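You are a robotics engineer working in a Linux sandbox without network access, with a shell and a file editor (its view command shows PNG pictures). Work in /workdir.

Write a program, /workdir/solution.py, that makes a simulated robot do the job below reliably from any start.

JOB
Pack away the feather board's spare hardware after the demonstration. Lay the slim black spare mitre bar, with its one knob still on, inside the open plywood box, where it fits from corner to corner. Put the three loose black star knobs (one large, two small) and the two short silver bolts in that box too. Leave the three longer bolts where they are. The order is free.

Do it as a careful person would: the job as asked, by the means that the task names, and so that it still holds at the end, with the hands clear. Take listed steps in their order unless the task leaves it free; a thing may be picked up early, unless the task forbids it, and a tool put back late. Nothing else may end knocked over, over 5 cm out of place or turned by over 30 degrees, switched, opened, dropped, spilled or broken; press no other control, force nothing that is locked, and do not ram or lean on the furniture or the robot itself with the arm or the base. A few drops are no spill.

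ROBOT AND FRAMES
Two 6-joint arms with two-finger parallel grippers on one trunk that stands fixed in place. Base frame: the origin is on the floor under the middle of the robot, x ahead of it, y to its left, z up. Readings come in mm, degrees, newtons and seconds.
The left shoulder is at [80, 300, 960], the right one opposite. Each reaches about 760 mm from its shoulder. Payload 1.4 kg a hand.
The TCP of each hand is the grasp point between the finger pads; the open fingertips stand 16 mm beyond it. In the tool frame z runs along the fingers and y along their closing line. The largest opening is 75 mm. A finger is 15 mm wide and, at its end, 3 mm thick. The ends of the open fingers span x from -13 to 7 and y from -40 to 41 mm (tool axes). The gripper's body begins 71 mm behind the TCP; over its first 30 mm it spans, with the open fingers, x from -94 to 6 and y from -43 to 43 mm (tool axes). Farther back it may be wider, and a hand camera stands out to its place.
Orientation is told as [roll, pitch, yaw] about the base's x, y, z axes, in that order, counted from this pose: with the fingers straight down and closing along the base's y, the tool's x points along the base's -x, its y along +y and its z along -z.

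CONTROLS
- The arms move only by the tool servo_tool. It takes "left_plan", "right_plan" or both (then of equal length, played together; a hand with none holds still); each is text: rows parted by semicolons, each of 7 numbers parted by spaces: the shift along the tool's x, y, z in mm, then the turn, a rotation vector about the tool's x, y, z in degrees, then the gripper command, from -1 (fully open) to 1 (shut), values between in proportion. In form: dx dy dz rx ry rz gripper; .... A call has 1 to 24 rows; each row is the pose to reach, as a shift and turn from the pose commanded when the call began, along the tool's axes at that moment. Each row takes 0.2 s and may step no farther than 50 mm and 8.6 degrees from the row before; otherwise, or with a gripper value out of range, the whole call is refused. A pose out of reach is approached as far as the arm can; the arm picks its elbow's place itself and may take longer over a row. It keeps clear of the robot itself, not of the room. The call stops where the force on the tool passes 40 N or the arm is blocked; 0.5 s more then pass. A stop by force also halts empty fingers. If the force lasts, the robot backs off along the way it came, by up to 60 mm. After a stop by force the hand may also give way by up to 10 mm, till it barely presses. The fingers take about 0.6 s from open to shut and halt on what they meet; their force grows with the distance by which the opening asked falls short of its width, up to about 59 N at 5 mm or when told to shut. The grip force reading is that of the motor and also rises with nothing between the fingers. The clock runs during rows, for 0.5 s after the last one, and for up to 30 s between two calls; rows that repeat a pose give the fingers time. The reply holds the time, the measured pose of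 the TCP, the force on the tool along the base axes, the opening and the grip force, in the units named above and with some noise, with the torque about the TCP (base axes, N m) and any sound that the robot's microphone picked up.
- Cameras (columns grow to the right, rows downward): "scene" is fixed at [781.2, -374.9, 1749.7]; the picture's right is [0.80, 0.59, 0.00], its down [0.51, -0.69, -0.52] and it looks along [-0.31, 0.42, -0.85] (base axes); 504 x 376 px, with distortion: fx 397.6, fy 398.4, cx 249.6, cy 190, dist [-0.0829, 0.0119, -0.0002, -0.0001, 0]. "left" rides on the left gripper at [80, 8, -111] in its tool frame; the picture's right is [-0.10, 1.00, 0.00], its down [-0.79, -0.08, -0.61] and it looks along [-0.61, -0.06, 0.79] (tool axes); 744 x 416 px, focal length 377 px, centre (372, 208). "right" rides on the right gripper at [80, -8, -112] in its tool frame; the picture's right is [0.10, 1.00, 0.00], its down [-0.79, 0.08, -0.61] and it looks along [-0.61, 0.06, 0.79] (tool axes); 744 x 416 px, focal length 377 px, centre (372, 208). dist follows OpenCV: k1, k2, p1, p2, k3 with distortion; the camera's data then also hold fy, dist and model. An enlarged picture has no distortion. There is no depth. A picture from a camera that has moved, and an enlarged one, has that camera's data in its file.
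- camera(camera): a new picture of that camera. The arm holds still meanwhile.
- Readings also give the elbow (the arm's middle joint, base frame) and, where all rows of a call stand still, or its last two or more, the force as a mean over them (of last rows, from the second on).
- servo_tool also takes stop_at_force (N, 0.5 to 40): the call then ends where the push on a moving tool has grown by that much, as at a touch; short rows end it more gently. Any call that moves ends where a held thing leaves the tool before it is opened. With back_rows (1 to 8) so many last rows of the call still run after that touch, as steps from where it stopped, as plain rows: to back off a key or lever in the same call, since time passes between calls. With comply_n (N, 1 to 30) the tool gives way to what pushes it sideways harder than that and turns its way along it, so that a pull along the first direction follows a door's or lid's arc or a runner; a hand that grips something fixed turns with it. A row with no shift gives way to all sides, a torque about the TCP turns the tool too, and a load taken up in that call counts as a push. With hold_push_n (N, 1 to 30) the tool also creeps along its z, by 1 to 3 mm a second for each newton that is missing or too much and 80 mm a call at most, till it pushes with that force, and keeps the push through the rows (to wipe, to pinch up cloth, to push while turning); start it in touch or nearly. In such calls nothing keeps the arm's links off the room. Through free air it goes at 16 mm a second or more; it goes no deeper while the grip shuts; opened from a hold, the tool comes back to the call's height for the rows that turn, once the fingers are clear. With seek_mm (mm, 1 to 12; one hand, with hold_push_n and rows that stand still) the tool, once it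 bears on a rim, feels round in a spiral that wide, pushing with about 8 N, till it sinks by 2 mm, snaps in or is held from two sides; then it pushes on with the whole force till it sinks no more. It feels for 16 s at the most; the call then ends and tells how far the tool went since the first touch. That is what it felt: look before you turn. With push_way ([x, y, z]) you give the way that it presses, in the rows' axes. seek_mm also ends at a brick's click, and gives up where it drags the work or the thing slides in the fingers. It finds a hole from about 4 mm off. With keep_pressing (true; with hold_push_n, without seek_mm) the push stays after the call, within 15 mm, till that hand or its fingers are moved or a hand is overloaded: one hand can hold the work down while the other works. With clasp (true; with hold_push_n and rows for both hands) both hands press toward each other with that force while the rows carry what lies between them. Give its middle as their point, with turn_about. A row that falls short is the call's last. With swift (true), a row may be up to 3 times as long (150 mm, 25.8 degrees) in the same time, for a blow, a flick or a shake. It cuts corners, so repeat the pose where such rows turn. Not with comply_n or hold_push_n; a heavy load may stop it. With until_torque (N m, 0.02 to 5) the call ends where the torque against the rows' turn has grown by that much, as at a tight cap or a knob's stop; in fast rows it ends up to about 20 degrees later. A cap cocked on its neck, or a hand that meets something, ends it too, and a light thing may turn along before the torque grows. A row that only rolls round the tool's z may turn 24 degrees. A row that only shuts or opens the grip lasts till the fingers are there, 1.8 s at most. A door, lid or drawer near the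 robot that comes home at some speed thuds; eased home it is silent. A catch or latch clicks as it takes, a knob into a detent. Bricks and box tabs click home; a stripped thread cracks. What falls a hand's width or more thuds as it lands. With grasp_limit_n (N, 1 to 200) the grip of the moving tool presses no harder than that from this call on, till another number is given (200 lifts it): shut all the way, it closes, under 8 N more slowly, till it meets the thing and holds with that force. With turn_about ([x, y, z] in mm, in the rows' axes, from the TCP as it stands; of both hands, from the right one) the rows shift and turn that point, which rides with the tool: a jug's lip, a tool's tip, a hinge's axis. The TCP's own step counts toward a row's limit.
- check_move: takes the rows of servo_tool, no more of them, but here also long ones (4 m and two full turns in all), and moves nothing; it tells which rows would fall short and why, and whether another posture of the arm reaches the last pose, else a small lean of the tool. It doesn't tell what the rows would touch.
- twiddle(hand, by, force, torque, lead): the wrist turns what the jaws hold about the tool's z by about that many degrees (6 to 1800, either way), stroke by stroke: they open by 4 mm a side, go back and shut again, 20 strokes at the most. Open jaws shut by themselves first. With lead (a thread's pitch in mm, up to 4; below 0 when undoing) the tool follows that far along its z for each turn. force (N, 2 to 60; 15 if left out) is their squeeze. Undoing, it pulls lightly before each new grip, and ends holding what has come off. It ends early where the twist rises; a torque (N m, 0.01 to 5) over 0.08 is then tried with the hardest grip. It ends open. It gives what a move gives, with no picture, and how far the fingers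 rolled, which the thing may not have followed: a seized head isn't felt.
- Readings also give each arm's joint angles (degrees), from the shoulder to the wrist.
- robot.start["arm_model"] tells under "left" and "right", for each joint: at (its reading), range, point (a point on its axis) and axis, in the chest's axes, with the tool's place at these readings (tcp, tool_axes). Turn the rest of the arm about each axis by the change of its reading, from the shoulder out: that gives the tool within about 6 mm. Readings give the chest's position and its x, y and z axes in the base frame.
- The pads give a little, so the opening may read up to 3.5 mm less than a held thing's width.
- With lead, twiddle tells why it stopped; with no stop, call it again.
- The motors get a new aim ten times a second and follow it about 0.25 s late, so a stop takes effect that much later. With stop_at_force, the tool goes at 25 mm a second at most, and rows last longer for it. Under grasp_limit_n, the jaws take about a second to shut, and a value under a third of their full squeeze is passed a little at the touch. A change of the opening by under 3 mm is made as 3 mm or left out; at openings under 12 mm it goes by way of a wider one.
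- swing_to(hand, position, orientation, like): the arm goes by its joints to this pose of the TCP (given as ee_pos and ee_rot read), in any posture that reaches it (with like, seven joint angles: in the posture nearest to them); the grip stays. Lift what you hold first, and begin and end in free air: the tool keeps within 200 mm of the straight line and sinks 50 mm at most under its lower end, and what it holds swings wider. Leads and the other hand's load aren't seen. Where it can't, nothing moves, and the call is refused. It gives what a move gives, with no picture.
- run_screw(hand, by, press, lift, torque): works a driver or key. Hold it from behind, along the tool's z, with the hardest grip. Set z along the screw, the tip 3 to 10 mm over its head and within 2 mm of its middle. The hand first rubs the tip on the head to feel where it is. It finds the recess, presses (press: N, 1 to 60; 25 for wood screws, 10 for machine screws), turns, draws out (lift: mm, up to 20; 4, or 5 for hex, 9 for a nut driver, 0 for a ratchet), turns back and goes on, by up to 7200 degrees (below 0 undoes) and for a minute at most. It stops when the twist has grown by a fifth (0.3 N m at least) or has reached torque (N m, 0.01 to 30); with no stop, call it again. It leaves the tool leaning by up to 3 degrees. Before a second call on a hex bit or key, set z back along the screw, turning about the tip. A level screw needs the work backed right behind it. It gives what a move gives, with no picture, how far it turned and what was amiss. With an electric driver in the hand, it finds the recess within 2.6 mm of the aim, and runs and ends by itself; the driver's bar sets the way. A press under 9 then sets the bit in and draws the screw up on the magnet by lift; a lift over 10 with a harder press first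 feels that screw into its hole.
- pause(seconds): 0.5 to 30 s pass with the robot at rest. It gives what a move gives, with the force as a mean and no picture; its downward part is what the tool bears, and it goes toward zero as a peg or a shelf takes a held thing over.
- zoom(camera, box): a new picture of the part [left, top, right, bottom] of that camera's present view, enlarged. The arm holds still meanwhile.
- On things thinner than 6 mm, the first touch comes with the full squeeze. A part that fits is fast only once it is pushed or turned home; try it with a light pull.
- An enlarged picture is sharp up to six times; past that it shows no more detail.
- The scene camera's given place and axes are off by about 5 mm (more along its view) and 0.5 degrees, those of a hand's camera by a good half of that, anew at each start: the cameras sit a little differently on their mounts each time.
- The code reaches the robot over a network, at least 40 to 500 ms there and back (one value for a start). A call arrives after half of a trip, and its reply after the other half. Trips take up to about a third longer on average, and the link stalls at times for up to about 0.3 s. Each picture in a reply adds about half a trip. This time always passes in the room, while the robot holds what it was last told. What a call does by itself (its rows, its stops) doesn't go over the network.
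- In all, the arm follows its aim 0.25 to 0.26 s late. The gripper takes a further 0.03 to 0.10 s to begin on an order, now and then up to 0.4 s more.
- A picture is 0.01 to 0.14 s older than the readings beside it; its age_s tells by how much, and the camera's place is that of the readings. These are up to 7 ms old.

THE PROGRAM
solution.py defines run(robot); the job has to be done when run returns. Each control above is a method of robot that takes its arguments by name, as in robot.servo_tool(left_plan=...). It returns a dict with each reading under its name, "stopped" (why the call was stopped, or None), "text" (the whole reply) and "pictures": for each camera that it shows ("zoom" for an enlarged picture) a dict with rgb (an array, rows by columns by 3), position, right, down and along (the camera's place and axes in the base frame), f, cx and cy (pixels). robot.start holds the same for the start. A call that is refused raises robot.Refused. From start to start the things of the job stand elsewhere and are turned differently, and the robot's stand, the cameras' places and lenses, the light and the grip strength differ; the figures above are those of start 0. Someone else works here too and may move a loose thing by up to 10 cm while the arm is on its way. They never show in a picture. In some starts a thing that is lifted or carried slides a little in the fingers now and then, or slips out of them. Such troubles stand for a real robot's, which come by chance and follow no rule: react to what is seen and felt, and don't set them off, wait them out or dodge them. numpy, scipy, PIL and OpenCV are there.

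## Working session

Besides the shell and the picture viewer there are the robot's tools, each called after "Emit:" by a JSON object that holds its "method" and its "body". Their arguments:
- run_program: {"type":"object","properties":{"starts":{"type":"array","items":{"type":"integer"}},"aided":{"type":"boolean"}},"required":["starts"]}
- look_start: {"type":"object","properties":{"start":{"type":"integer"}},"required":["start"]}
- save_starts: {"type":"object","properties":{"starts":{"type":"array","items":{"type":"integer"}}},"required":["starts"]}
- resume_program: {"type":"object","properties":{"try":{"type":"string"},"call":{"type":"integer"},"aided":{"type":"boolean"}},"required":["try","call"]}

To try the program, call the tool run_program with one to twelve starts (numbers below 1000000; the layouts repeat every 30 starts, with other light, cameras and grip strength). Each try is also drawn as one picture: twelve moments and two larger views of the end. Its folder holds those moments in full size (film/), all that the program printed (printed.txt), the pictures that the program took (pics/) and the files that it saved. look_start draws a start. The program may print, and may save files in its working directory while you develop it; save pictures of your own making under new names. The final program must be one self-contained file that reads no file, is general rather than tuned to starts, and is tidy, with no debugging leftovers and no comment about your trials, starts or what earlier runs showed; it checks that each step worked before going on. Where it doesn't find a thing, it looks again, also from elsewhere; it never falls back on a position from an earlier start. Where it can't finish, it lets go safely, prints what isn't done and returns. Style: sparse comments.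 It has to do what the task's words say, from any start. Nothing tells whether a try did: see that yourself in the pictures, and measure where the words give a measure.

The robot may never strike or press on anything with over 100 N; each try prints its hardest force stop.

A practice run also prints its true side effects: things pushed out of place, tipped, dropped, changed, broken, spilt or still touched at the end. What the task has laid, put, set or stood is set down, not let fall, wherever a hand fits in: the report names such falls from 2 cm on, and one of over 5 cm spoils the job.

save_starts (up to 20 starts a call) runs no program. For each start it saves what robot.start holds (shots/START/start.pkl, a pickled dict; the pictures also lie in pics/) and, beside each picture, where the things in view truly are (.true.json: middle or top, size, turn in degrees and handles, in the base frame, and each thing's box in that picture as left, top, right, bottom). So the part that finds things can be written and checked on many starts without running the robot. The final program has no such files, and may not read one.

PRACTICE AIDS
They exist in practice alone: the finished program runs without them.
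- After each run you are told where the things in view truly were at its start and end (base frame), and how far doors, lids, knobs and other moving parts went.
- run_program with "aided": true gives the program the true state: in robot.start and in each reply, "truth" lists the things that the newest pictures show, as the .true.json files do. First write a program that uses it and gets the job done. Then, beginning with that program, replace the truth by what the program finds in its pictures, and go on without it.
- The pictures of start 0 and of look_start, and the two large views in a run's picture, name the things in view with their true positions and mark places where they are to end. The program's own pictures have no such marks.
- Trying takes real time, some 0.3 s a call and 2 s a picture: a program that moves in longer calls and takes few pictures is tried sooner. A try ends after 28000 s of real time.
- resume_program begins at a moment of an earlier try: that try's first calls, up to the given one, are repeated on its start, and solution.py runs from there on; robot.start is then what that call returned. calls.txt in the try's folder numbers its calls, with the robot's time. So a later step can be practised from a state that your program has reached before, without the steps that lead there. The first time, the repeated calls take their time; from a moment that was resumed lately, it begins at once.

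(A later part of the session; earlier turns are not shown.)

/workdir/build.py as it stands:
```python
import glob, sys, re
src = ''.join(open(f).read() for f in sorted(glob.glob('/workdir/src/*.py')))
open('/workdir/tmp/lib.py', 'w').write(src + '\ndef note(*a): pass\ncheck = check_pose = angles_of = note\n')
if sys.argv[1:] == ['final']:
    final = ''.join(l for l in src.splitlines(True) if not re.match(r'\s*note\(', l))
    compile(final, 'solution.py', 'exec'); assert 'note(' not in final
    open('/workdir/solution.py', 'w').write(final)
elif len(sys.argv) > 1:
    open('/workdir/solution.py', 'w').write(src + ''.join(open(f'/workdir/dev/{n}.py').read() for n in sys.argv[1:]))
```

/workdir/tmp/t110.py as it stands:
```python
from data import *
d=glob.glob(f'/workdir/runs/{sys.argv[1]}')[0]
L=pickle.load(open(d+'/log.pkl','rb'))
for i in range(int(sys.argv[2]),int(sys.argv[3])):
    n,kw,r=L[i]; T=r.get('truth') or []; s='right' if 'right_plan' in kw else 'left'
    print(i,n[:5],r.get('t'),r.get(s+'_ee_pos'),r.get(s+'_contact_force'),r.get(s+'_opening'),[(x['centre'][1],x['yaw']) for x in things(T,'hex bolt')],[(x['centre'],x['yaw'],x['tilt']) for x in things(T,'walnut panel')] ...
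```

```bash
cd /workdir/tmp; sed -i "s/,\[(x\['centre'\],x\['yaw'\],x\['tilt'\]) for x in things(T,'walnut panel')\])/,len(str(kw).split(';')))/; s/\[(x\['centre'\]\[1\],x\['yaw'\]) for/[x['yaw'] for/" t110.py; python3 t110.py 065_start481 210 218; python3 t110.py 065_start487 35 42; python3 t110.py 065_start489 32 39; python3 t110.py 065_start492 30 37
```

```text
210 servo 354.1 [457.5, 148.1, 924.2] [0.0, 0.1, 1.9] 35.1 [-94.0, -102.0, -116.0] 3
211 servo 355.6 [460.0, 145.6, 908.5] [0.6, -0.3, 1.0] 35.1 [-94.0, -102.0, -116.0] 3
212 servo 356.7 [460.2, 145.5, 906.1] [0.6, 0.8, 3.8] 35.1 [-94.0, -102.0, -116.0] 1
213 servo 357.8 [460.2, 145.4, 906.2] [6.3, -1.6, 7.3] 35.1 [-94.0, -102.0, -116.0] 1
214 servo 359.0 [460.2, 146.6, 906.7] [5.2, -2.1, 2.1] 35.1 [-94.0, -102.0, -116.0] 1
215 servo 362.4 [460.2, 146.0, 906.1] [-4.0, 1.7, -0.7] 4.8 [-78.0, -82.0, -93.0] 7
216 servo 363.9 [460.2, 145.9, 906.1] [-0.6, 0.4, 0.5] 4.5 [-78.0, -82.0, -93.0] 3
217 servo 365.6 [458.1, 148.6, 916.7] [-0.3, 0.5, -3.1] 4.8 [-78.0, -82.0, -93.0] 4
35 servo 48.5 [625.5, 235.0, 904.9] [-8.5, 0.8, -1.3] 37.9 [-94.0, -102.0, -116.0] 2
36 servo 49.4 [627.6, 235.0, 904.7] [7.8, 0.1, 4.7] 37.9 [-94.0, -102.0, -116.0] 1
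37 servo 50.3 [627.6, 234.9, 904.3] [7.1, 0.8, 6.5] 37.9 [-94.0, -102.0, -116.0] 1
38 servo 51.2 [627.9, 235.5, 904.5] [-10.6, 0.0, -1.6] 37.9 [-94.0, -102.0, -116.0] 1
39 servo 53.0 [628.8, 235.1, 905.9] [-1.1, 0.1, 0.9] 17.6 [-86.0, -94.0, -109.0] 5
40 servo 54.3 [628.9, 235.2, 905.9] [-4.7, 0.1, 0.3] 17.4 [-86.0, -94.0, -109.0] 3
41 servo 55.8 [622.4, 238.6, 912.4] [3.5, -0.7, -2.1] 17.4 [-86.0, -94.0, -109.0] 4
32 servo 47.1 [607.5, 196.0, 933.7] [-2.4, 0.2, 0.1] 38.1 [-94.0, -102.0, -116.0] 3
33 servo 48.3 [612.1, 191.2, 922.9] [-5.3, 2.1, -0.7] 38.1 [-94.0, -102.0, -116.0] 3
34 servo 49.8 [618.7, 187.3, 913.2] [-6.5, 1.5, -1.0] 38.1 [-94.0, -102.0, -116.0] 3
35 servo 50.7 [619.3, 187.5, 911.8] [-4.7, 0.7, 1.2] 38.1 [-94.0, -102.0, -116.0] 1
36 servo 51.5 [621.8, 187.0, 911.9] [-1.0, 1.2, 2.1] 38.1 [-81.0, -89.0, -116.0] 1
37 servo 52.4 [621.6, 187.6, 912.3] [-4.3, 1.0, -0.6] 38.1 [-81.0, -89.0, -116.0] 1
38 servo 54.1 [621.5, 187.1, 912.0] [-6.6, 0.7, -0.3] 17.8 [-81.0, -89.0, -116.0] 5
30 servo 44.2 [610.6, 149.1, 924.2] [-7.1, 1.9, -0.3] 29.4 [-94.0, -102.0, -116.0] 3
31 servo 45.5 [618.8, 144.5, 914.4] [-6.4, 2.6, -1.3] 29.4 [-94.0, -102.0, -116.0] 3
32 servo 46.8 [625.8, 139.8, 904.8] [-6.8, 3.2, -0.6] 29.4 [-94.0, -102.0, -116.0] 3
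33 servo 47.8 [627.8, 139.5, 904.8] [7.6, -1.4, 5.1] 29.4 [-82.0, -90.0, -116.0] 1
34 servo 48.7 [629.8, 138.8, 904.5] [6.9, -0.3, 5.7] 29.4 [-82.0, -90.0, -116.0] 1
35 servo 49.6 [630.4, 138.2, 904.8] [-0.8, 1.0, 0.7] 29.4 [-82.0, -90.0, -116.0] 1
36 servo 51.2 [630.5, 138.5, 904.6] [0.7, -0.5, 1.6] 17.6 [-82.0, -90.0, -116.0] 3
```

```bash
cd /workdir && python3 build.py final && python3 tmp/lint.py | tail -4 && cp solution.py tmp/final_v5.py && diff tmp/final_v4.py solution.py; head -30 solution.py; grep -n -i 'note(\|truth\|pickle\|open(' solution.py
```

```text
undefined set()
unused globals []
long lines 0 lines 1994
323a324,327
> def redness(rgb):
>     return np.log((rgb[..., 0] + 25) / (rgb[..., 2] + 25))
> 
> 
575c579
<     """The walnut panel, which lies about square to the table."""
---
>     """The walnut panel, which is redder than the table and lies about square to it."""
577c581,583
<     red = np.clip(plan.rgb[..., 0] - plan.rgb[..., 2], 0, 40)
---
>     if not plan.free.any():
>         return None
>     red = np.clip(redness(plan.rgb), *np.percentile(redness(plan.rgb[plan.free]), [20, 80]))
581,582c587,588
<         outside = plan.seen_mean(red, [centred(PANEL_HALF), centred(np.add(PANEL_HALF, 24))], yaw)[0]
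<         return (inside - outside) * np.minimum(share / 0.4, 1)
---
>         outside, margin = plan.seen_mean(red, [centred(PANEL_HALF), centred(np.add(PANEL_HALF, 24))], yaw)
>         return (inside - outside) * np.minimum(share / 0.4, 1) * (margin > 0.2)
585c591,592
<     sights, edges = [(view, rgb[..., 0] - rgb[..., 2])], rectangle_edges((PANEL_HALF, -1))
---
>     cast, gain = np.exp(1.3 * np.median(redness(rgb)) - 0.13), 220 / (np.percentile(plan.rgb[plan.free, 0], 80) + 10)
>     sights, edges = [(view, gain * (rgb[..., 0] - cast * rgb[..., 2]))], rectangle_edges((PANEL_HALF, -1))
587c594
<             for _, peak in plan.peaks(score, square + np.arange(-16, 17, 2.0), 50, 4, 3)
---
>             for _, peak in plan.peaks(score, square + np.arange(-16, 17, 2.0), 50, 0.02, 3)
975c982
<     def follow(self, path, width=None, steady=False):
---
>     def follow(self, path, width=None, steady=False, gradually=False):
987c994
<             self.send(aims)
---
>             self.send(aims, gradually)
997c1004
<     def send(self, aims):
---
>     def send(self, aims, gradually=False):
1002,1003c1009,1010
<         grip = 1 - 2 * self.width / WIDEST
<         plan = '; '.join(' '.join(f'{value:.3f}' for value in (*row, grip)) for row in rows)
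---
>         widths = np.linspace(min(self.opening, WIDEST) if gradually else self.width, self.width, len(rows) + 1)[1:]
>         plan = '; '.join(' '.join(f'{value:.3f}' for value in row) for row in np.c_[rows, 1 - 2 * widths / WIDEST])
1018a1026,1032
>     def shut(self, width, sink):
>         """Close the fingers while sinking; gradually down to the width, so as not to jolt what they rest on."""
>         q = self.postures(shifted(self.pose_at(self.asked), [0, 0, -sink])[None], self.q)[0][0]
>         count = max(int((self.opening - width) / 4.2), 1)
>         self.follow(np.linspace(self.asked, q, count + 1)[1:], width, steady=True, gradually=True)
>         self.set_fingers(0)
> 
1030c1044
<     def glide(self, goal, stride=12.0, width=None, steady=False):
---
>     def glide(self, goal, stride=12.0, steady=False):
1038c1052
<         self.follow(path, width, steady)
---
>         self.follow(path, steady=steady)
1040,1041c1054,1055
<     def settle(self, goal, within=2.2, stride=12.0, width=None):
<         self.glide(goal, stride, width)
---
>     def settle(self, goal, within=2.2):
>         self.glide(goal)
1132a1147,1149
>         if body.kind == 'box':
>             # Its walls are so thin that passing right through them shows as a slight overlap.
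>             costs = costs + 200 * (0.5 - gap / 2).clip(0, 1)
1253,1255c1270,1273
<     # Limits of x, y, heading, tilt, slant and height, and what tilt costs.
<     reach, tilt, slant, above, strict = {'bar': ((20, 20), 8, 0, 0, 0.5), 'knob': ((78, 60), 18, 1, 0, 0.06),
<                                          'bolt': ((85, 68), 35, 1, 10, 0.008)}[family(load.kind)]
---
>     # Limits of x and y, tilt, slant and height above the floor, and what tilt and height cost.
>     reach, tilt, slant, above, strict, lofty = {'bar': ((20, 20), 8, 0, 0, 0.5, 0),
>                                                 'knob': ((78, 60), 18, 1, 11, 0.06, 2.2),
>                                                 'bolt': ((85, 68), 35, 1, 10, 0.008, 1.2)}[family(load.kind)]
1270c1288
<                 + 1.2 * above + 0.12 * taken * more)
---
>                 + lofty * above + 0.12 * taken * more)
1273c1291,1294
<     best, least = optimise(cost, high * [-1, -1, -1, -1, -1, 0, 0], high, 400, 6)
---
>     results = []
>     while len(results) < 3 and all(least > 35 for _, least in results):
>         results.append(optimise(cost, high * [-1, -1, -1, -1, -1, 0, 0], high, 400, 6))
>     best, least = min(results, key=lambda result: result[1])
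1583c1604,1605
<                 if panel := find_panel(clear, (300, 1000, -100, 600), yaw_of(board.pose)):
---
>                 beyond_box = (300, 1000, board.place[1] + 220, board.place[1] + 650)
>                 if panel := find_panel(clear, beyond_box, yaw_of(board.pose)):
1825,1826c1847
<         arm.glide(shifted(arm.pose_at(arm.asked), [0, 0, -sink]), width=0, steady=True)
<         arm.set_fingers(0)
---
>         arm.shut(narrowest, sink)
1932a1954,1956
>                 elif arm and arm.hover is not None:
>                     # Something may be wedged between the open fingers.
>                     arm.set_fingers(min(arm.opening + 12, WIDEST))
"""Pack the spare mitre bar, three star knobs and two short bolts into the plywood box.

Lengths are in mm, angles in degrees, poses are 4x4 matrices in the base frame.
"""
import copy
from collections import namedtuple

import cv2
import numpy as np
from scipy.ndimage import map_coordinates
from scipy.optimize import least_squares
from scipy.spatial.transform import Rotation

TABLE_Z, PANEL_Z, FLOOR_Z, RIM_Z = 870.0, 890.0, 875.0, 933.0
BOARD_Z, HOVER_Z = 1022.0, 980.0
PANEL_HALF = (203.0, 123.0)
BOX_OUTER, BOX_INNER = (105.0, 87.5), (100.0, 82.5)
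BAR_BALANCE = 16.0
RANDOM = np.random.default_rng(0)


# ---------------------------------------------------------------- geometry

def frame(position=(0, 0, 0), rotation=None):
    position = np.asarray(position, float)
    rotation = np.eye(3) if rotation is None else rotation
    pose = np.zeros(np.broadcast_shapes(position.shape[:-1], rotation.shape[:-2]) + (4, 4))
    pose[..., :3, :3], pose[..., :3, 3], pose[..., 3, 3] = rotation, position, 1
    return pose
```

Emit:
{"method": "run_program", "body": {"starts": [149]}}

```text
start 149: the program ran to its end; ended at 399 s after 264 calls; force stops 0; side effects: none; picture: runs/066_start149/film.png
truly, at the start (base frame, mm): spare mitre bar middle [639.0, 227.0, 918.0], turned 144.0 degrees; plywood box top [635.0, 35.0, 875.0], turned -91.0 degrees; large star knob middle [627.0, 310.0, 905.0], turned 110.0 degrees; plywood box middle [635.0, 35.0, 901.0], turned -91.0 degrees; small four-lobed knob middle [651.0, -208.0, 883.0], turned -2.0 degrees; small four-lobed knob middle [591.0, 402.0, 903.0], turned 85.0 degrees; short hex bolt middle [512.0, 203.0, 894.0], turned 179.0 degrees; short hex bolt middle [502.0, -118.0, 874.0], turned -180.0 degrees; threaded star knob middle [568.0, 278.0, 918.0], turned 144.0 degrees; fence lock lever middle [327.0, 538.0, 772.0], turned to -0.0 degrees (shut 0.0, open 70.0); walnut panel middle [677.0, 308.0, 880.0], turned 88.0 degrees; hex bolt middle [685.0, 283.0, 894.0], turned -94.0 degrees; hex bolt middle [702.0, 310.0, 894.0], turned -102.0 degrees; tall board far knob middle [620.0, -127.0, 1013.0], turned to 0.0 degrees (shut 0.0, open 270.0); hex bolt middle [708.0, 330.0, 894.0], turned -116.0 degrees; tall board comb middle [746.0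, -162.0, 939.0], slid to 0.0 (shut 0.0, open 9.0)
truly, at the end (base frame, mm): spare mitre bar middle [649.0, 37.0, 903.0], turned 124.0 degrees; plywood box top [635.0, 36.0, 875.0], turned -91.0 degrees; large star knob middle [627.0, -12.0, 890.0], turned 108.0 degrees; plywood box middle [635.0, 36.0, 901.0], turned -91.0 degrees; small four-lobed knob middle [614.0, 55.0, 888.0], turned -35.0 degrees; small four-lobed knob middle [673.0, 61.0, 888.0], turned 39.0 degrees; short hex bolt middle [662.0, 123.0, 880.0], turned -10.0 degrees; short hex bolt middle [644.0, 24.0, 887.0], turned 112.0 degrees; fence lock lever middle [327.0, 538.0, 772.0], turned to -0.0 degrees (shut 0.0, open 70.0)
truly, parts that move: fence lock lever turns from 0 (shut) to 70 (open) degrees: -0 at the start, -0 to -0 on the way, -0 at the end; tall board far knob turns from 0 (shut) to 270 (open) degrees: 0 at the start, 0 to 0 on the way, 0 at the end; tall board comb slides from 0 (shut) to 9 (open) mm: 0 at the start, 0 to 0 on the way, 0 at the end; tall board side knob turns from 0 (shut) to 270 (open) degrees: 0 at the start, 0 to 0 on the way, 0 at the end; hold-down arm turns from 0 (shut) to 60 (open) degrees: -0 at the start, -0 to -0 on the way, -0 at the end; flat board far knob turns from 0 (shut) to 270 (open) degrees: 0 at the start, 0 to 0 on the way, 0 at the end; small board magnet knob turns from 0 (shut) to 180 (open) degrees: -0 at the start, -0 to -0 on the way, -0 at the end; rip fence slides from -90 (shut) to 360 (open) mm: 0 at the start, 0 to 0 on the way, 0 at the end
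The bar, three knobs and two short bolts are in the box.
```

```bash
cd /workdir && cmp solution.py tmp/final_v5.py && echo same && wc -l solution.py
```

```text
same
1994 solution.py
```

Emit:
{"method": "run_program", "body": {"starts": [123,124,125,126,127]}}

```text
start 123: the program ran to its end; ended at 407 s after 257 calls; force stops 0; side effects: none; picture: runs/067_start123/film.png
truly, at the start (base frame, mm): spare mitre bar middle [589.0, 177.0, 918.0], turned 144.0 degrees; plywood box top [510.0, -20.0, 875.0], turned 90.0 degrees; large star knob middle [577.0, 260.0, 905.0], turned 110.0 degrees; plywood box middle [510.0, -20.0, 901.0], turned 90.0 degrees; small four-lobed knob middle [480.0, -346.0, 883.0], turned -64.0 degrees; small four-lobed knob middle [557.0, 359.0, 903.0], turned 119.0 degrees; short hex bolt middle [462.0, 153.0, 894.0], turned 179.0 degrees; short hex bolt middle [452.0, -168.0, 874.0], turned -180.0 degrees; threaded star knob middle [518.0, 228.0, 918.0], turned 144.0 degrees; walnut panel middle [627.0, 258.0, 880.0], turned 88.0 degrees; tall board far knob middle [570.0, -177.0, 1013.0], turned to 0.0 degrees (shut 0.0, open 270.0); hex bolt middle [635.0, 233.0, 894.0], turned -94.0 degrees; hex bolt middle [652.0, 260.0, 894.0], turned -102.0 degrees; hex bolt middle [658.0, 280.0, 894.0], turned -116.0 degrees; tall board comb middle [696.0, -212.0, 939.0], slid to 0.0 (shut 0.0, open 9.0); tall board side knob middle [675.0, -154.0, 930.0], turned to 0.0 degrees (shut 0.0, open 270.0)
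truly, at the end (base frame, mm): spare mitre bar middle [519.0, -20.0, 903.0], turned 126.0 degrees; plywood box top [510.0, -20.0, 875.0], turned 90.0 degrees; large star knob middle [554.0, 8.0, 890.0], turned 127.0 degrees; plywood box middle [510.0, -20.0, 901.0], turned 90.0 degrees; small four-lobed knob middle [467.0, -16.0, 888.0], turned -35.0 degrees; small four-lobed knob middle [498.0, -73.0, 888.0], turned 28.0 degrees; short hex bolt middle [516.0, 41.0, 880.0], turned -83.0 degrees; tall board far knob middle [570.0, -177.0, 1013.0], turned to 0.0 degrees (shut 0.0, open 270.0); plywood board middle [594.0, 603.0, 879.0], turned 90.0 degrees
truly, parts that move: tall board far knob turns from 0 (shut) to 270 (open) degrees: 0 at the start, 0 to 0 on the way, 0 at the end; tall board comb slides from 0 (shut) to 9 (open) mm: 0 at the start, 0 to 0 on the way, 0 at the end; tall board side knob turns from 0 (shut) to 270 (open) degrees: 0 at the start, 0 to 0 on the way, 0 at the end; hold-down arm turns from 0 (shut) to 60 (open) degrees: -0 at the start, -0 to -0 on the way, -0 at the end; tall board near knob turns from 0 (shut) to 270 (open) degrees: 0 at the start, 0 to 0 on the way, 0 at the end; fence lock lever turns from 0 (shut) to 70 (open) degrees: -0 at the start, -0 to -0 on the way, -0 at the end; small board magnet knob turns from 0 (shut) to 180 (open) degrees: -0 at the start, -0 to -0 on the way, -0 at the end; rip fence slides from -90 (shut) to 360 (open) mm: 0 at the start, 0 to 0 on the way, 0 at the end
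The bar, three knobs and two short bolts are in the box.

start 124: the program ran to its end; ended at 468 s after 276 calls; force stops 0; side effects: none; picture: runs/067_start124/film.png
truly, at the start (base frame, mm): spare mitre bar middle [589.0, 127.0, 918.0], turned 144.0 degrees; plywood box top [591.0, -73.0, 875.0], turned 176.0 degrees; large star knob middle [577.0, 210.0, 905.0], turned 110.0 degrees; plywood box middle [591.0, -73.0, 901.0], turned 176.0 degrees; small four-lobed knob middle [514.0, -377.0, 883.0], turned 109.0 degrees; small four-lobed knob middle [575.0, 297.0, 903.0], turned 89.0 degrees; short hex bolt middle [462.0, 103.0, 894.0], turned 179.0 degrees; short hex bolt middle [452.0, -218.0, 874.0], turned -180.0 degrees; threaded star knob middle [518.0, 178.0, 918.0], turned 144.0 degrees; tall board far knob middle [570.0, -227.0, 1013.0], turned to 0.0 degrees (shut 0.0, open 270.0); walnut panel middle [627.0, 208.0, 880.0], turned 88.0 degrees; hex bolt middle [635.0, 183.0, 894.0], turned -94.0 degrees; hex bolt middle [658.0, 230.0, 894.0], turned -116.0 degrees; hex bolt middle [652.0, 210.0, 894.0], turned -102.0 degrees; tall board side knob middle [675.0, -204.0, 930.0], turned to 0.0 degrees (shut 0.0, open 270.0); tall board comb middle [696.0, -262.0, 939.0], slid to 0.0 (shut 0.0, open 9.0)
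truly, at the end (base frame, mm): spare mitre bar middle [596.0, -78.0, 903.0], turned 142.0 degrees; plywood box top [590.0, -73.0, 875.0], turned 176.0 degrees; large star knob middle [593.0, -103.0, 890.0], turned 92.0 degrees; plywood box middle [590.0, -73.0, 901.0], turned 176.0 degrees; small four-lobed knob middle [608.0, -39.0, 888.0], turned 155.0 degrees; small four-lobed knob middle [533.0, -112.0, 888.0], turned 33.0 degrees; short hex bolt middle [652.0, -79.0, 880.0], turned 135.0 degrees; short hex bolt middle [543.0, -66.0, 884.0], turned -42.0 degrees; tall board far knob middle [570.0, -227.0, 1013.0], turned to 0.0 degrees (shut 0.0, open 270.0); plywood board middle [594.0, 553.0, 879.0], turned 90.0 degrees
truly, parts that move: tall board far knob turns from 0 (shut) to 270 (open) degrees: 0 at the start, 0 to 0 on the way, 0 at the end; tall board side knob turns from 0 (shut) to 270 (open) degrees: 0 at the start, 0 to 0 on the way, 0 at the end; tall board comb slides from 0 (shut) to 9 (open) mm: 0 at the start, 0 to 0 on the way, 0 at the end; hold-down arm turns from 0 (shut) to 60 (open) degrees: -0 at the start, -0 to -0 on the way, -0 at the end; tall board near knob turns from 0 (shut) to 270 (open) degrees: 0 at the start, 0 to 0 on the way, 0 at the end; flat board far knob turns from 0 (shut) to 270 (open) degrees: 0 at the start, 0 to 0 on the way, 0 at the end; small board magnet knob turns from 0 (shut) to 180 (open) degrees: -0 at the start, -0 to -0 on the way, -0 at the end; rip fence slides from -90 (shut) to 360 (open) mm: 0 at the start, 0 to 0 on the way, 0 at the end
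The bar, three knobs and two short bolts are in the box.

start 125: the program ran to its end; ended at 422 s after 262 calls; force stops 0; side effects: none; picture: runs/067_start125/film.png
truly, at the start (base frame, mm): spare mitre bar middle [589.0, 177.0, 918.0], turned 144.0 degrees; plywood box top [510.0, -20.0, 875.0], turned 90.0 degrees; large star knob middle [577.0, 260.0, 905.0], turned 110.0 degrees; plywood box middle [510.0, -20.0, 901.0], turned 90.0 degrees; small four-lobed knob middle [561.0, -328.0, 883.0], turned -87.0 degrees; small four-lobed knob middle [468.0, 346.0, 903.0], turned 123.0 degrees; short hex bolt middle [462.0, 153.0, 894.0], turned 179.0 degrees; short hex bolt middle [452.0, -168.0, 874.0], turned -180.0 degrees; fence lock lever middle [277.0, 488.0, 772.0], turned to -0.0 degrees (shut 0.0, open 70.0); threaded star knob middle [518.0, 228.0, 918.0], turned 144.0 degrees; tall board far knob middle [570.0, -177.0, 1013.0], turned to 0.0 degrees (shut 0.0, open 270.0); tall board comb middle [696.0, -212.0, 939.0], slid to 0.0 (shut 0.0, open 9.0); tall board side knob middle [675.0, -154.0, 930.0], turned to 0.0 degrees (shut 0.0, open 270.0); walnut panel middle [627.0, 258.0, 880.0], turned 88.0 degrees; tall black feather board middle [697.0, -177.0, 944.0], turned -180.0 degrees; hold-down arm middle [672.0, -179.0, 1041.0], turned to -0.0 degrees (shut 0.0, open 60.0)
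truly, at the end (base frame, mm): spare mitre bar middle [520.0, -27.0, 903.0], turned 127.0 degrees; plywood box top [510.0, -20.0, 875.0], turned 90.0 degrees; large star knob middle [555.0, 11.0, 890.0], turned 130.0 degrees; plywood box middle [510.0, -20.0, 901.0], turned 90.0 degrees; small four-lobed knob middle [488.0, -17.0, 888.0], turned -45.0 degrees; small four-lobed knob middle [480.0, -73.0, 890.0], turned 162.0 degrees; short hex bolt middle [523.0, -94.0, 880.0], turned 130.0 degrees; tall board far knob middle [570.0, -177.0, 1013.0], turned to 0.0 degrees (shut 0.0, open 270.0); plywood board middle [594.0, 603.0, 879.0], turned 90.0 degrees; walnut panel middle [627.0, 258.0, 880.0], turned 88.0 degrees
truly, parts that move: fence lock lever turns from 0 (shut) to 70 (open) degrees: -0 at the start, -0 to -0 on the way, -0 at the end; tall board far knob turns from 0 (shut) to 270 (open) degrees: 0 at the start, 0 to 0 on the way, 0 at the end; tall board comb slides from 0 (shut) to 9 (open) mm: 0 at the start, 0 to 0 on the way, 0 at the end; tall board side knob turns from 0 (shut) to 270 (open) degrees: 0 at the start, 0 to 0 on the way, 0 at the end; hold-down arm turns from 0 (shut) to 60 (open) degrees: -0 at the start, -0 to -0 on the way, -0 at the end; tall board near knob turns from 0 (shut) to 270 (open) degrees: 0 at the start, 0 to 0 on the way, 0 at the end; rip fence slides from -90 (shut) to 360 (open) mm: 0 at the start, 0 to 0 on the way, 0 at the end; small board magnet knob turns from 0 (shut) to 180 (open) degrees: -0 at the start, -0 to -0 on the way, -0 at the end
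The bar, three knobs and two short bolts are in the box.

start 126: the program ran to its end; ended at 364 s after 263 calls; force stops 0; side effects: none; picture: runs/067_start126/film.png
truly, at the start (base frame, mm): spare mitre bar middle [589.0, 177.0, 918.0], turned 144.0 degrees; plywood box top [528.0, -8.0, 875.0], turned 176.0 degrees; large star knob middle [577.0, 260.0, 905.0], turned 110.0 degrees; plywood box middle [528.0, -8.0, 901.0], turned 176.0 degrees; small four-lobed knob middle [486.0, -314.0, 883.0], turned 13.0 degrees; small four-lobed knob middle [510.0, 330.0, 903.0], turned 3.0 degrees; short hex bolt middle [462.0, 153.0, 894.0], turned 179.0 degrees; short hex bolt middle [452.0, -168.0, 874.0], turned -180.0 degrees; fence lock lever middle [277.0, 488.0, 772.0], turned to -0.0 degrees (shut 0.0, open 70.0); threaded star knob middle [518.0, 228.0, 918.0], turned 144.0 degrees; tall board far knob middle [570.0, -177.0, 1013.0], turned to 0.0 degrees (shut 0.0, open 270.0); tall board comb middle [696.0, -212.0, 939.0], slid to 0.0 (shut 0.0, open 9.0); tall board side knob middle [675.0, -154.0, 930.0], turned to 0.0 degrees (shut 0.0, open 270.0); walnut panel middle [627.0, 258.0, 880.0], turned 88.0 degrees; tall black feather board middle [697.0, -177.0, 944.0], turned -180.0 degrees; hold-down arm middle [672.0, -179.0, 1041.0], turned to -0.0 degrees (shut 0.0, open 60.0)
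truly, at the end (base frame, mm): spare mitre bar middle [533.0, -14.0, 903.0], turned 138.0 degrees; plywood box top [528.0, -8.0, 875.0], turned 176.0 degrees; large star knob middle [517.0, -52.0, 890.0], turned 35.0 degrees; plywood box middle [528.0, -8.0, 901.0], turned 176.0 degrees; small four-lobed knob middle [457.0, -28.0, 888.0], turned -48.0 degrees; small four-lobed knob middle [584.0, 9.0, 888.0], turned -108.0 degrees; short hex bolt middle [539.0, 37.0, 880.0], turned -112.0 degrees; tall board far knob middle [570.0, -177.0, 1013.0], turned to 0.0 degrees (shut 0.0, open 270.0); plywood board middle [594.0, 603.0, 879.0], turned 90.0 degrees; walnut panel middle [627.0, 258.0, 880.0], turned 88.0 degrees; hex bolt middle [635.0, 233.0, 894.0], turned -94.0 degrees; threaded star knob middle [468.0, 44.0, 903.0], turned 138.0 degrees
truly, parts that move: fence lock lever turns from 0 (shut) to 70 (open) degrees: -0 at the start, -0 to -0 on the way, -0 at the end; tall board far knob turns from 0 (shut) to 270 (open) degrees: 0 at the start, 0 to 0 on the way, 0 at the end; tall board comb slides from 0 (shut) to 9 (open) mm: 0 at the start, 0 to 0 on the way, 0 at the end; tall board side knob turns from 0 (shut) to 270 (open) degrees: 0 at the start, 0 to 0 on the way, 0 at the end; hold-down arm turns from 0 (shut) to 60 (open) degrees: -0 at the start, -0 to -0 on the way, -0 at the end; tall board near knob turns from 0 (shut) to 270 (open) degrees: 0 at the start, 0 to 0 on the way, 0 at the end; small board magnet knob turns from 0 (shut) to 180 (open) degrees: -0 at the start, -0 to -0 on the way, -0 at the end; rip fence slides from -90 (shut) to 360 (open) mm: 0 at the start, 0 to 0 on the way, 0 at the end
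The bar, three knobs and two short bolts are in the box.

start 127: the program ran to its end; ended at 397 s after 273 calls; force stops 0; side effects: none; picture: runs/067_start127/film.png
truly, at the start (base frame, mm): spare mitre bar middle [639.0, 227.0, 918.0], turned 144.0 degrees; plywood box top [551.0, 34.0, 875.0], turned -171.0 degrees; large star knob middle [627.0, 310.0, 905.0], turned 110.0 degrees; plywood box middle [551.0, 34.0, 901.0], turned -171.0 degrees; small four-lobed knob middle [551.0, -180.0, 883.0], turned -28.0 degrees; small four-lobed knob middle [511.0, 394.0, 903.0], turned -140.0 degrees; short hex bolt middle [512.0, 203.0, 894.0], turned 179.0 degrees; short hex bolt middle [502.0, -118.0, 874.0], turned -180.0 degrees; threaded star knob middle [568.0, 278.0, 918.0], turned 144.0 degrees; fence lock lever middle [327.0, 538.0, 772.0], turned to -0.0 degrees (shut 0.0, open 70.0); walnut panel middle [677.0, 308.0, 880.0], turned 88.0 degrees; hex bolt middle [685.0, 283.0, 894.0], turned -94.0 degrees; hex bolt middle [702.0, 310.0, 894.0], turned -102.0 degrees; tall board far knob middle [620.0, -127.0, 1013.0], turned to 0.0 degrees (shut 0.0, open 270.0); hex bolt middle [708.0, 330.0, 894.0], turned -116.0 degrees; tall board comb middle [746.0, -162.0, 939.0], slid to 0.0 (shut 0.0, open 9.0)
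truly, at the end (base frame, mm): spare mitre bar middle [553.0, 32.0, 903.0], turned 152.0 degrees; plywood box top [552.0, 33.0, 875.0], turned -172.0 degrees; large star knob middle [544.0, -11.0, 890.0], turned 48.0 degrees; plywood box middle [552.0, 33.0, 901.0], turned -172.0 degrees; small four-lobed knob middle [561.0, 81.0, 888.0], turned -24.0 degrees; small four-lobed knob middle [611.0, 50.0, 888.0], turned 158.0 degrees; short hex bolt middle [493.0, -18.0, 880.0], turned -59.0 degrees; short hex bolt middle [502.0, 34.0, 884.0], turned 104.0 degrees; fence lock lever middle [327.0, 538.0, 772.0], turned to -0.0 degrees (shut 0.0, open 70.0); threaded star knob middle [476.0, 72.0, 903.0], turned 152.0 degrees
truly, parts that move: fence lock lever turns from 0 (shut) to 70 (open) degrees: -0 at the start, -0 to -0 on the way, -0 at the end; tall board far knob turns from 0 (shut) to 270 (open) degrees: 0 at the start, 0 to 0 on the way, 0 at the end; tall board comb slides from 0 (shut) to 9 (open) mm: 0 at the start, 0 to 0 on the way, 0 at the end; hold-down arm turns from 0 (shut) to 60 (open) degrees: -0 at the start, -0 to -0 on the way, -0 at the end; tall board side knob turns from 0 (shut) to 270 (open) degrees: 0 at the start, 0 to 0 on the way, 0 at the end; small board magnet knob turns from 0 (shut) to 180 (open) degrees: -0 at the start, -0 to -0 on the way, -0 at the end; rip fence slides from -90 (shut) to 360 (open) mm: 0 at the start, 0 to 0 on the way, 0 at the end; small magnetic board comb slides from 0 (shut) to 8 (open) mm: -0 at the start, -0 to -0 on the way, -0 at the end
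The bar, three knobs and two short bolts are in the box.
```

View /workdir/runs/067_start123/film.png

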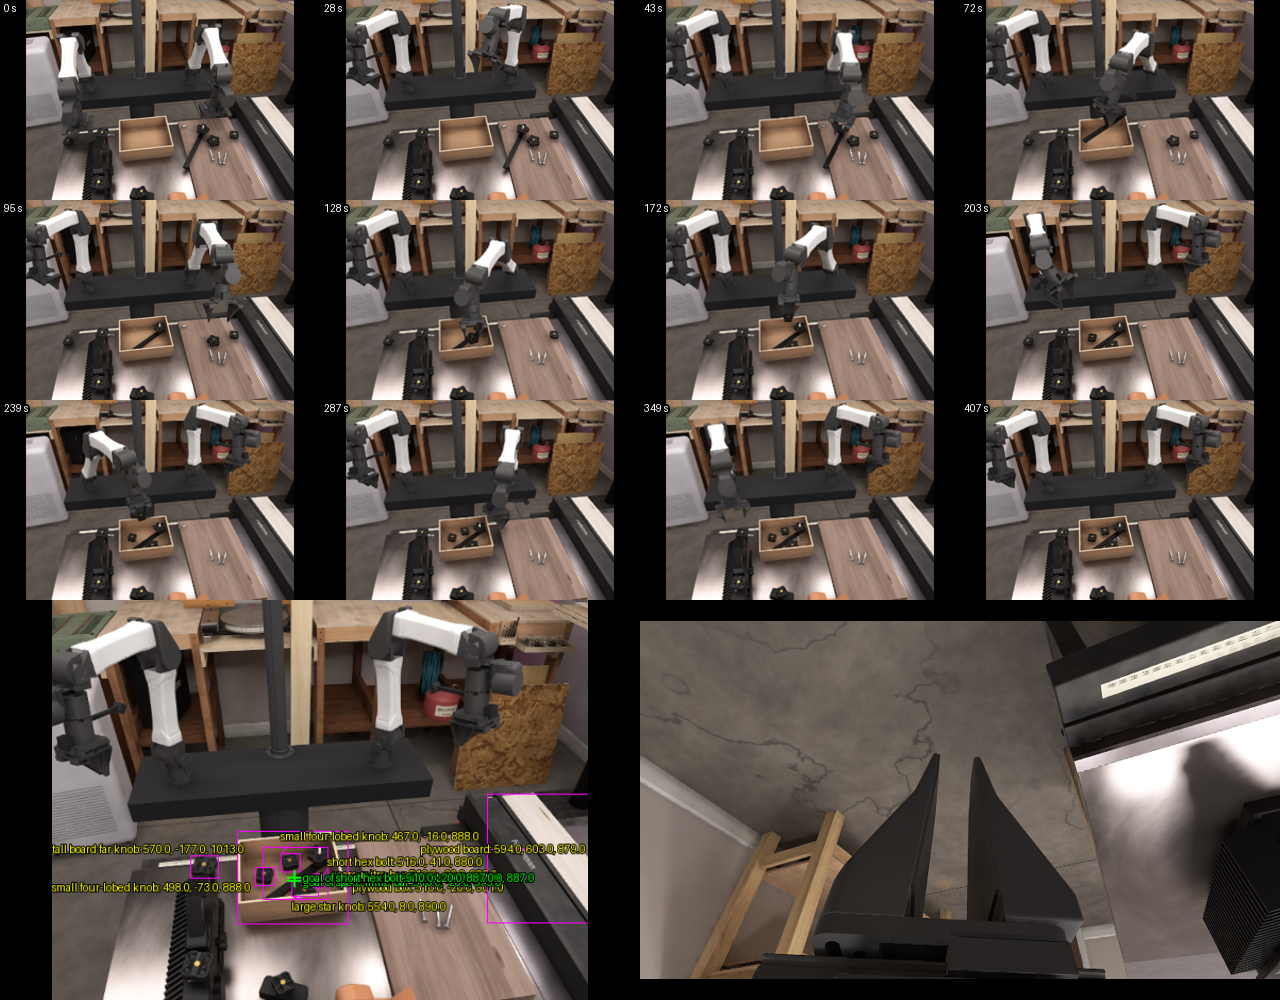

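```bash
cd /workdir && for s in 123 124 125 126 127; do echo == $s; cat runs/067_start$s/printed.txt; tail -n 2 runs/067_start$s/calls.txt; ls runs/067_start$s/pics | tail -n 4; done; cat build.py | head -60; cat tmp/pics.py
```

```text
== 123
The bar, three knobs and two short bolts are in the box.
256 405.7 s servo_tool
257 407.2 s servo_tool
271_right.json
271_right.png
273_right.json
273_right.png
== 124
The bar, three knobs and two short bolts are in the box.
275 463.1 s servo_tool
276 468.1 s servo_tool
292_right.json
292_right.png
296_right.json
296_right.png
== 125
The bar, three knobs and two short bolts are in the box.
261 420.5 s servo_tool
262 421.8 s servo_tool
276_right.json
276_right.png
278_right.json
278_right.png
== 126
The bar, three knobs and two short bolts are in the box.
262 362.2 s servo_tool
263 363.6 s servo_tool
273_right.json
273_right.png
276_right.json
276_right.png
== 127
The bar, three knobs and two short bolts are in the box.
272 394.9 s servo_tool
273 396.6 s servo_tool
285_right.json
285_right.png
287_right.json
287_right.png
import glob, sys, re
src = ''.join(open(f).read() for f in sorted(glob.glob('/workdir/src/*.py')))
open('/workdir/tmp/lib.py', 'w').write(src + '\ndef note(*a): pass\ncheck = check_pose = angles_of = note\n')
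if sys.argv[1:] == ['final']:
    final = ''.join(l for l in src.splitlines(True) if not re.match(r'\s*note\(', l))
    compile(final, 'solution.py', 'exec'); assert 'note(' not in final
    open('/workdir/solution.py', 'w').write(final)
elif len(sys.argv) > 1:
    open('/workdir/solution.py', 'w').write(src + ''.join(open(f'/workdir/dev/{n}.py').read() for n in sys.argv[1:]))
from data import *
from views import gam
d=glob.glob(f'/workdir/runs/{sys.argv[1]}*')[0]; ims=[]
for n in sys.argv[2:]:
    f=glob.glob(f'{d}/pics/{int(n):03d}_*.png')[0]; im=cv2.imread(f)[...,::-1].astype(np.float32); im=gam(im,.75)
    if 'left' in f or 'right' in f: im=im[::-1,::-1]
    im=cv2.resize(np.ascontiguousarray(im),(int(416*im.shape[1]/im.shape[0]),416)); im=np.pad(im,((0,0),(0,744-im.shape[1]),(0,0))); cv2.putText(im,n,(5,20),0,.7,(255,255,0),2); ims.append(im)
save(ims,3 if len(ims)>4 else 2,width=1800 if len(ims)>4 else 1488)
```

```bash
cd /workdir && cat dev/peek.py && python3 build.py peek && echo built
```

```text
def note(*a): pass
def run(robot):
    import pickle, types
    st = dict(pickle.load(open('/workdir/runs/043_start109/log.pkl', 'rb'))[0][2])
    now = robot.pause(seconds=0.5); st.update({k: v for k, v in now.items() if 'joint' in k or 'opening' in k})
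    T = robot.camera(camera='scene')['truth']
    b = [t for t in T if t['name'] == 'plywood box' and 'centre' in t][0]
    box = Body('box', flat(*b['centre'][:2], RIM_Z, b['yaw'])); seen = {}
    proxy = types.SimpleNamespace(start=st, servo_tool=robot.servo_tool, Refused=robot.Refused)
    for side, sign in (('left', 1), ('right', -1)):
        arm = Arm(proxy, side); home = arm.q
        for heading in (-45 * sign, 30 * sign):
            pose = plan_view(arm, carry(box.pose, at_height(sides(BOX_INNER, 4)[0][:, :2], -55)), [box], 1110, heading)
            arm.sweep(arm.postures(pose[None])[0], 30, 75)
            for t in robot.camera(camera=side).get('truth') or []:
                if 'short' in t['name'] and 'centre' in t: seen[tuple(map(round, t['centre']))] = carry(inverse(box.pose), np.array([t['centre']], float))[0].round()
        arm.sweep([home], 30)
        if len(seen) == 2: break
    print('short bolts (base frame: box frame)', seen)
built
```

Emit:
{"method": "resume_program", "body": {"try": "runs/067_start123", "call": 257, "aided": true}}

```text
start 123: the program ran to its end; ended at 417 s after 7 calls; force stops 0; side effects: none; picture: runs/068_start123/film.png
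truly, at the start (base frame, mm): spare mitre bar middle [589.0, 177.0, 918.0], turned 144.0 degrees; plywood box top [510.0, -20.0, 875.0], turned 90.0 degrees; large star knob middle [577.0, 260.0, 905.0], turned 110.0 degrees; plywood box middle [510.0, -20.0, 901.0], turned 90.0 degrees; small four-lobed knob middle [480.0, -346.0, 883.0], turned -64.0 degrees; small four-lobed knob middle [557.0, 359.0, 903.0], turned 119.0 degrees; short hex bolt middle [462.0, 153.0, 894.0], turned 179.0 degrees; short hex bolt middle [452.0, -168.0, 874.0], turned -180.0 degrees; threaded star knob middle [518.0, 228.0, 918.0], turned 144.0 degrees; walnut panel middle [627.0, 258.0, 880.0], turned 88.0 degrees; tall board far knob middle [570.0, -177.0, 1013.0], turned to 0.0 degrees (shut 0.0, open 270.0); hex bolt middle [635.0, 233.0, 894.0], turned -94.0 degrees; hex bolt middle [652.0, 260.0, 894.0], turned -102.0 degrees; hex bolt middle [658.0, 280.0, 894.0], turned -116.0 degrees; tall board comb middle [696.0, -212.0, 939.0], slid to 0.0 (shut 0.0, open 9.0); tall board side knob middle [675.0, -154.0, 930.0], turned to 0.0 degrees (shut 0.0, open 270.0)
truly, at the end (base frame, mm): spare mitre bar middle [519.0, -20.0, 903.0], turned 126.0 degrees; plywood box top [510.0, -20.0, 875.0], turned 90.0 degrees; large star knob middle [554.0, 8.0, 890.0], turned 127.0 degrees; plywood box middle [510.0, -20.0, 901.0], turned 90.0 degrees; small four-lobed knob middle [467.0, -16.0, 888.0], turned -35.0 degrees; small four-lobed knob middle [498.0, -73.0, 888.0], turned 28.0 degrees; short hex bolt middle [516.0, 41.0, 880.0], turned -83.0 degrees; short hex bolt middle [581.0, -56.0, 880.0], turned 156.0 degrees; tall board far knob middle [570.0, -177.0, 1013.0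], turned to 0.0 degrees (shut 0.0, open 270.0); plywood board middle [594.0, 603.0, 879.0], turned 90.0 degrees
truly, parts that move: tall board far knob turns from 0 (shut) to 270 (open) degrees: 0 at the start, 0 to 0 on the way, 0 at the end; tall board comb slides from 0 (shut) to 9 (open) mm: 0 at the start, 0 to 0 on the way, 0 at the end; tall board side knob turns from 0 (shut) to 270 (open) degrees: 0 at the start, 0 to 0 on the way, 0 at the end; hold-down arm turns from 0 (shut) to 60 (open) degrees: -0 at the start, -0 to -0 on the way, -0 at the end; tall board near knob turns from 0 (shut) to 270 (open) degrees: 0 at the start, 0 to 0 on the way, 0 at the end; rip fence slides from -90 (shut) to 360 (open) mm: 0 at the start, 0 to 0 on the way, 0 at the end; small magnetic board comb slides from 0 (shut) to 8 (open) mm: -0 at the start, -0 to -0 on the way, -0 at the end; flat board far knob turns from 0 (shut) to 270 (open) degrees: 0 at the start, 0 to 0 on the way, 0 at the end
short bolts (base frame: box frame) {(516, 41, 880): array([ 61.,  -6., -53.]), (581, -56, 880): array([-36., -71., -53.])}
```

Emit:
{"method": "resume_program", "body": {"try": "runs/067_start125", "call": 262, "aided": true}}

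```text
start 125: the program ran to its end; ended at 433 s after 7 calls; force stops 0; side effects: none; picture: runs/069_start125/film.png
truly, at the start (base frame, mm): spare mitre bar middle [589.0, 177.0, 918.0], turned 144.0 degrees; plywood box top [510.0, -20.0, 875.0], turned 90.0 degrees; large star knob middle [577.0, 260.0, 905.0], turned 110.0 degrees; plywood box middle [510.0, -20.0, 901.0], turned 90.0 degrees; small four-lobed knob middle [561.0, -328.0, 883.0], turned -87.0 degrees; small four-lobed knob middle [468.0, 346.0, 903.0], turned 123.0 degrees; short hex bolt middle [462.0, 153.0, 894.0], turned 179.0 degrees; short hex bolt middle [452.0, -168.0, 874.0], turned -180.0 degrees; fence lock lever middle [277.0, 488.0, 772.0], turned to -0.0 degrees (shut 0.0, open 70.0); threaded star knob middle [518.0, 228.0, 918.0], turned 144.0 degrees; tall board far knob middle [570.0, -177.0, 1013.0], turned to 0.0 degrees (shut 0.0, open 270.0); tall board comb middle [696.0, -212.0, 939.0], slid to 0.0 (shut 0.0, open 9.0); tall board side knob middle [675.0, -154.0, 930.0], turned to 0.0 degrees (shut 0.0, open 270.0); walnut panel middle [627.0, 258.0, 880.0], turned 88.0 degrees; tall black feather board middle [697.0, -177.0, 944.0], turned -180.0 degrees; hold-down arm middle [672.0, -179.0, 1041.0], turned to -0.0 degrees (shut 0.0, open 60.0)
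truly, at the end (base frame, mm): spare mitre bar middle [520.0, -27.0, 903.0], turned 127.0 degrees; plywood box top [510.0, -20.0, 875.0], turned 90.0 degrees; large star knob middle [555.0, 11.0, 890.0], turned 130.0 degrees; plywood box middle [510.0, -20.0, 901.0], turned 90.0 degrees; small four-lobed knob middle [488.0, -17.0, 888.0], turned -45.0 degrees; small four-lobed knob middle [480.0, -73.0, 890.0], turned 162.0 degrees; short hex bolt middle [523.0, -94.0, 880.0], turned 130.0 degrees; short hex bolt middle [535.0, 60.0, 879.0], turned 107.0 degrees; tall board far knob middle [570.0, -177.0, 1013.0], turned to 0.0 degrees (shut 0.0, open 270.0); plywood board middle [594.0, 603.0, 879.0], turned 90.0 degrees; walnut panel middle [627.0, 258.0, 880.0], turned 88.0 degrees
truly, parts that move: fence lock lever turns from 0 (shut) to 70 (open) degrees: -0 at the start, -0 to -0 on the way, -0 at the end; tall board far knob turns from 0 (shut) to 270 (open) degrees: 0 at the start, 0 to 0 on the way, 0 at the end; tall board comb slides from 0 (shut) to 9 (open) mm: 0 at the start, 0 to 0 on the way, 0 at the end; tall board side knob turns from 0 (shut) to 270 (open) degrees: 0 at the start, 0 to 0 on the way, 0 at the end; hold-down arm turns from 0 (shut) to 60 (open) degrees: -0 at the start, -0 to -0 on the way, -0 at the end; tall board near knob turns from 0 (shut) to 270 (open) degrees: 0 at the start, 0 to 0 on the way, 0 at the end; rip fence slides from -90 (shut) to 360 (open) mm: 0 at the start, 0 to 0 on the way, 0 at the end; small board magnet knob turns from 0 (shut) to 180 (open) degrees: -0 at the start, -0 to -0 on the way, -0 at the end
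short bolts (base frame: box frame) {(523, -94, 880): array([-74., -13., -53.]), (535, 60, 879): array([ 80., -25., -54.])}
```

Emit:
{"method": "resume_program", "body": {"try": "runs/067_start126", "call": 263, "aided": true}}

```text
start 126: the program ran to its end; ended at 374 s after 7 calls; force stops 0; side effects: none; picture: runs/070_start126/film.png
truly, at the start (base frame, mm): spare mitre bar middle [589.0, 177.0, 918.0], turned 144.0 degrees; plywood box top [528.0, -8.0, 875.0], turned 176.0 degrees; large star knob middle [577.0, 260.0, 905.0], turned 110.0 degrees; plywood box middle [528.0, -8.0, 901.0], turned 176.0 degrees; small four-lobed knob middle [486.0, -314.0, 883.0], turned 13.0 degrees; small four-lobed knob middle [510.0, 330.0, 903.0], turned 3.0 degrees; short hex bolt middle [462.0, 153.0, 894.0], turned 179.0 degrees; short hex bolt middle [452.0, -168.0, 874.0], turned -180.0 degrees; fence lock lever middle [277.0, 488.0, 772.0], turned to -0.0 degrees (shut 0.0, open 70.0); threaded star knob middle [518.0, 228.0, 918.0], turned 144.0 degrees; tall board far knob middle [570.0, -177.0, 1013.0], turned to 0.0 degrees (shut 0.0, open 270.0); tall board comb middle [696.0, -212.0, 939.0], slid to 0.0 (shut 0.0, open 9.0); tall board side knob middle [675.0, -154.0, 930.0], turned to 0.0 degrees (shut 0.0, open 270.0); walnut panel middle [627.0, 258.0, 880.0], turned 88.0 degrees; tall black feather board middle [697.0, -177.0, 944.0], turned -180.0 degrees; hold-down arm middle [672.0, -179.0, 1041.0], turned to -0.0 degrees (shut 0.0, open 60.0)
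truly, at the end (base frame, mm): spare mitre bar middle [533.0, -14.0, 903.0], turned 138.0 degrees; plywood box top [528.0, -8.0, 875.0], turned 176.0 degrees; large star knob middle [517.0, -52.0, 890.0], turned 35.0 degrees; plywood box middle [528.0, -8.0, 901.0], turned 176.0 degrees; small four-lobed knob middle [457.0, -28.0, 888.0], turned -48.0 degrees; small four-lobed knob middle [584.0, 9.0, 888.0], turned -108.0 degrees; short hex bolt middle [539.0, 37.0, 880.0], turned -112.0 degrees; short hex bolt middle [609.0, -34.0, 880.0], turned 146.0 degrees; tall board far knob middle [570.0, -177.0, 1013.0], turned to 0.0 degrees (shut 0.0, open 270.0); plywood board middle [594.0, 603.0, 879.0], turned 90.0 degrees; walnut panel middle [627.0, 258.0, 880.0], turned 88.0 degrees; threaded star knob middle [468.0, 44.0, 903.0], turned 138.0 degrees
truly, parts that move: fence lock lever turns from 0 (shut) to 70 (open) degrees: -0 at the start, -0 to -0 on the way, -0 at the end; tall board far knob turns from 0 (shut) to 270 (open) degrees: 0 at the start, 0 to 0 on the way, 0 at the end; tall board comb slides from 0 (shut) to 9 (open) mm: 0 at the start, 0 to 0 on the way, 0 at the end; tall board side knob turns from 0 (shut) to 270 (open) degrees: 0 at the start, 0 to 0 on the way, 0 at the end; hold-down arm turns from 0 (shut) to 60 (open) degrees: -0 at the start, -0 to -0 on the way, -0 at the end; tall board near knob turns from 0 (shut) to 270 (open) degrees: 0 at the start, 0 to 0 on the way, 0 at the end; flat board far knob turns from 0 (shut) to 270 (open) degrees: 0 at the start, 0 to 0 on the way, 0 at the end; rip fence slides from -90 (shut) to 360 (open) mm: 0 at the start, 0 to 0 on the way, 0 at the end
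short bolts (base frame: box frame) {(539, 37, 880): array([ -8., -46., -53.]), (609, -34, 880): array([-83.,  20., -53.])}
```

```bash
cd /workdir && cp tmp/final_v5.py solution.py && cmp solution.py tmp/final_v5.py && echo restored
```

```text
restored
```

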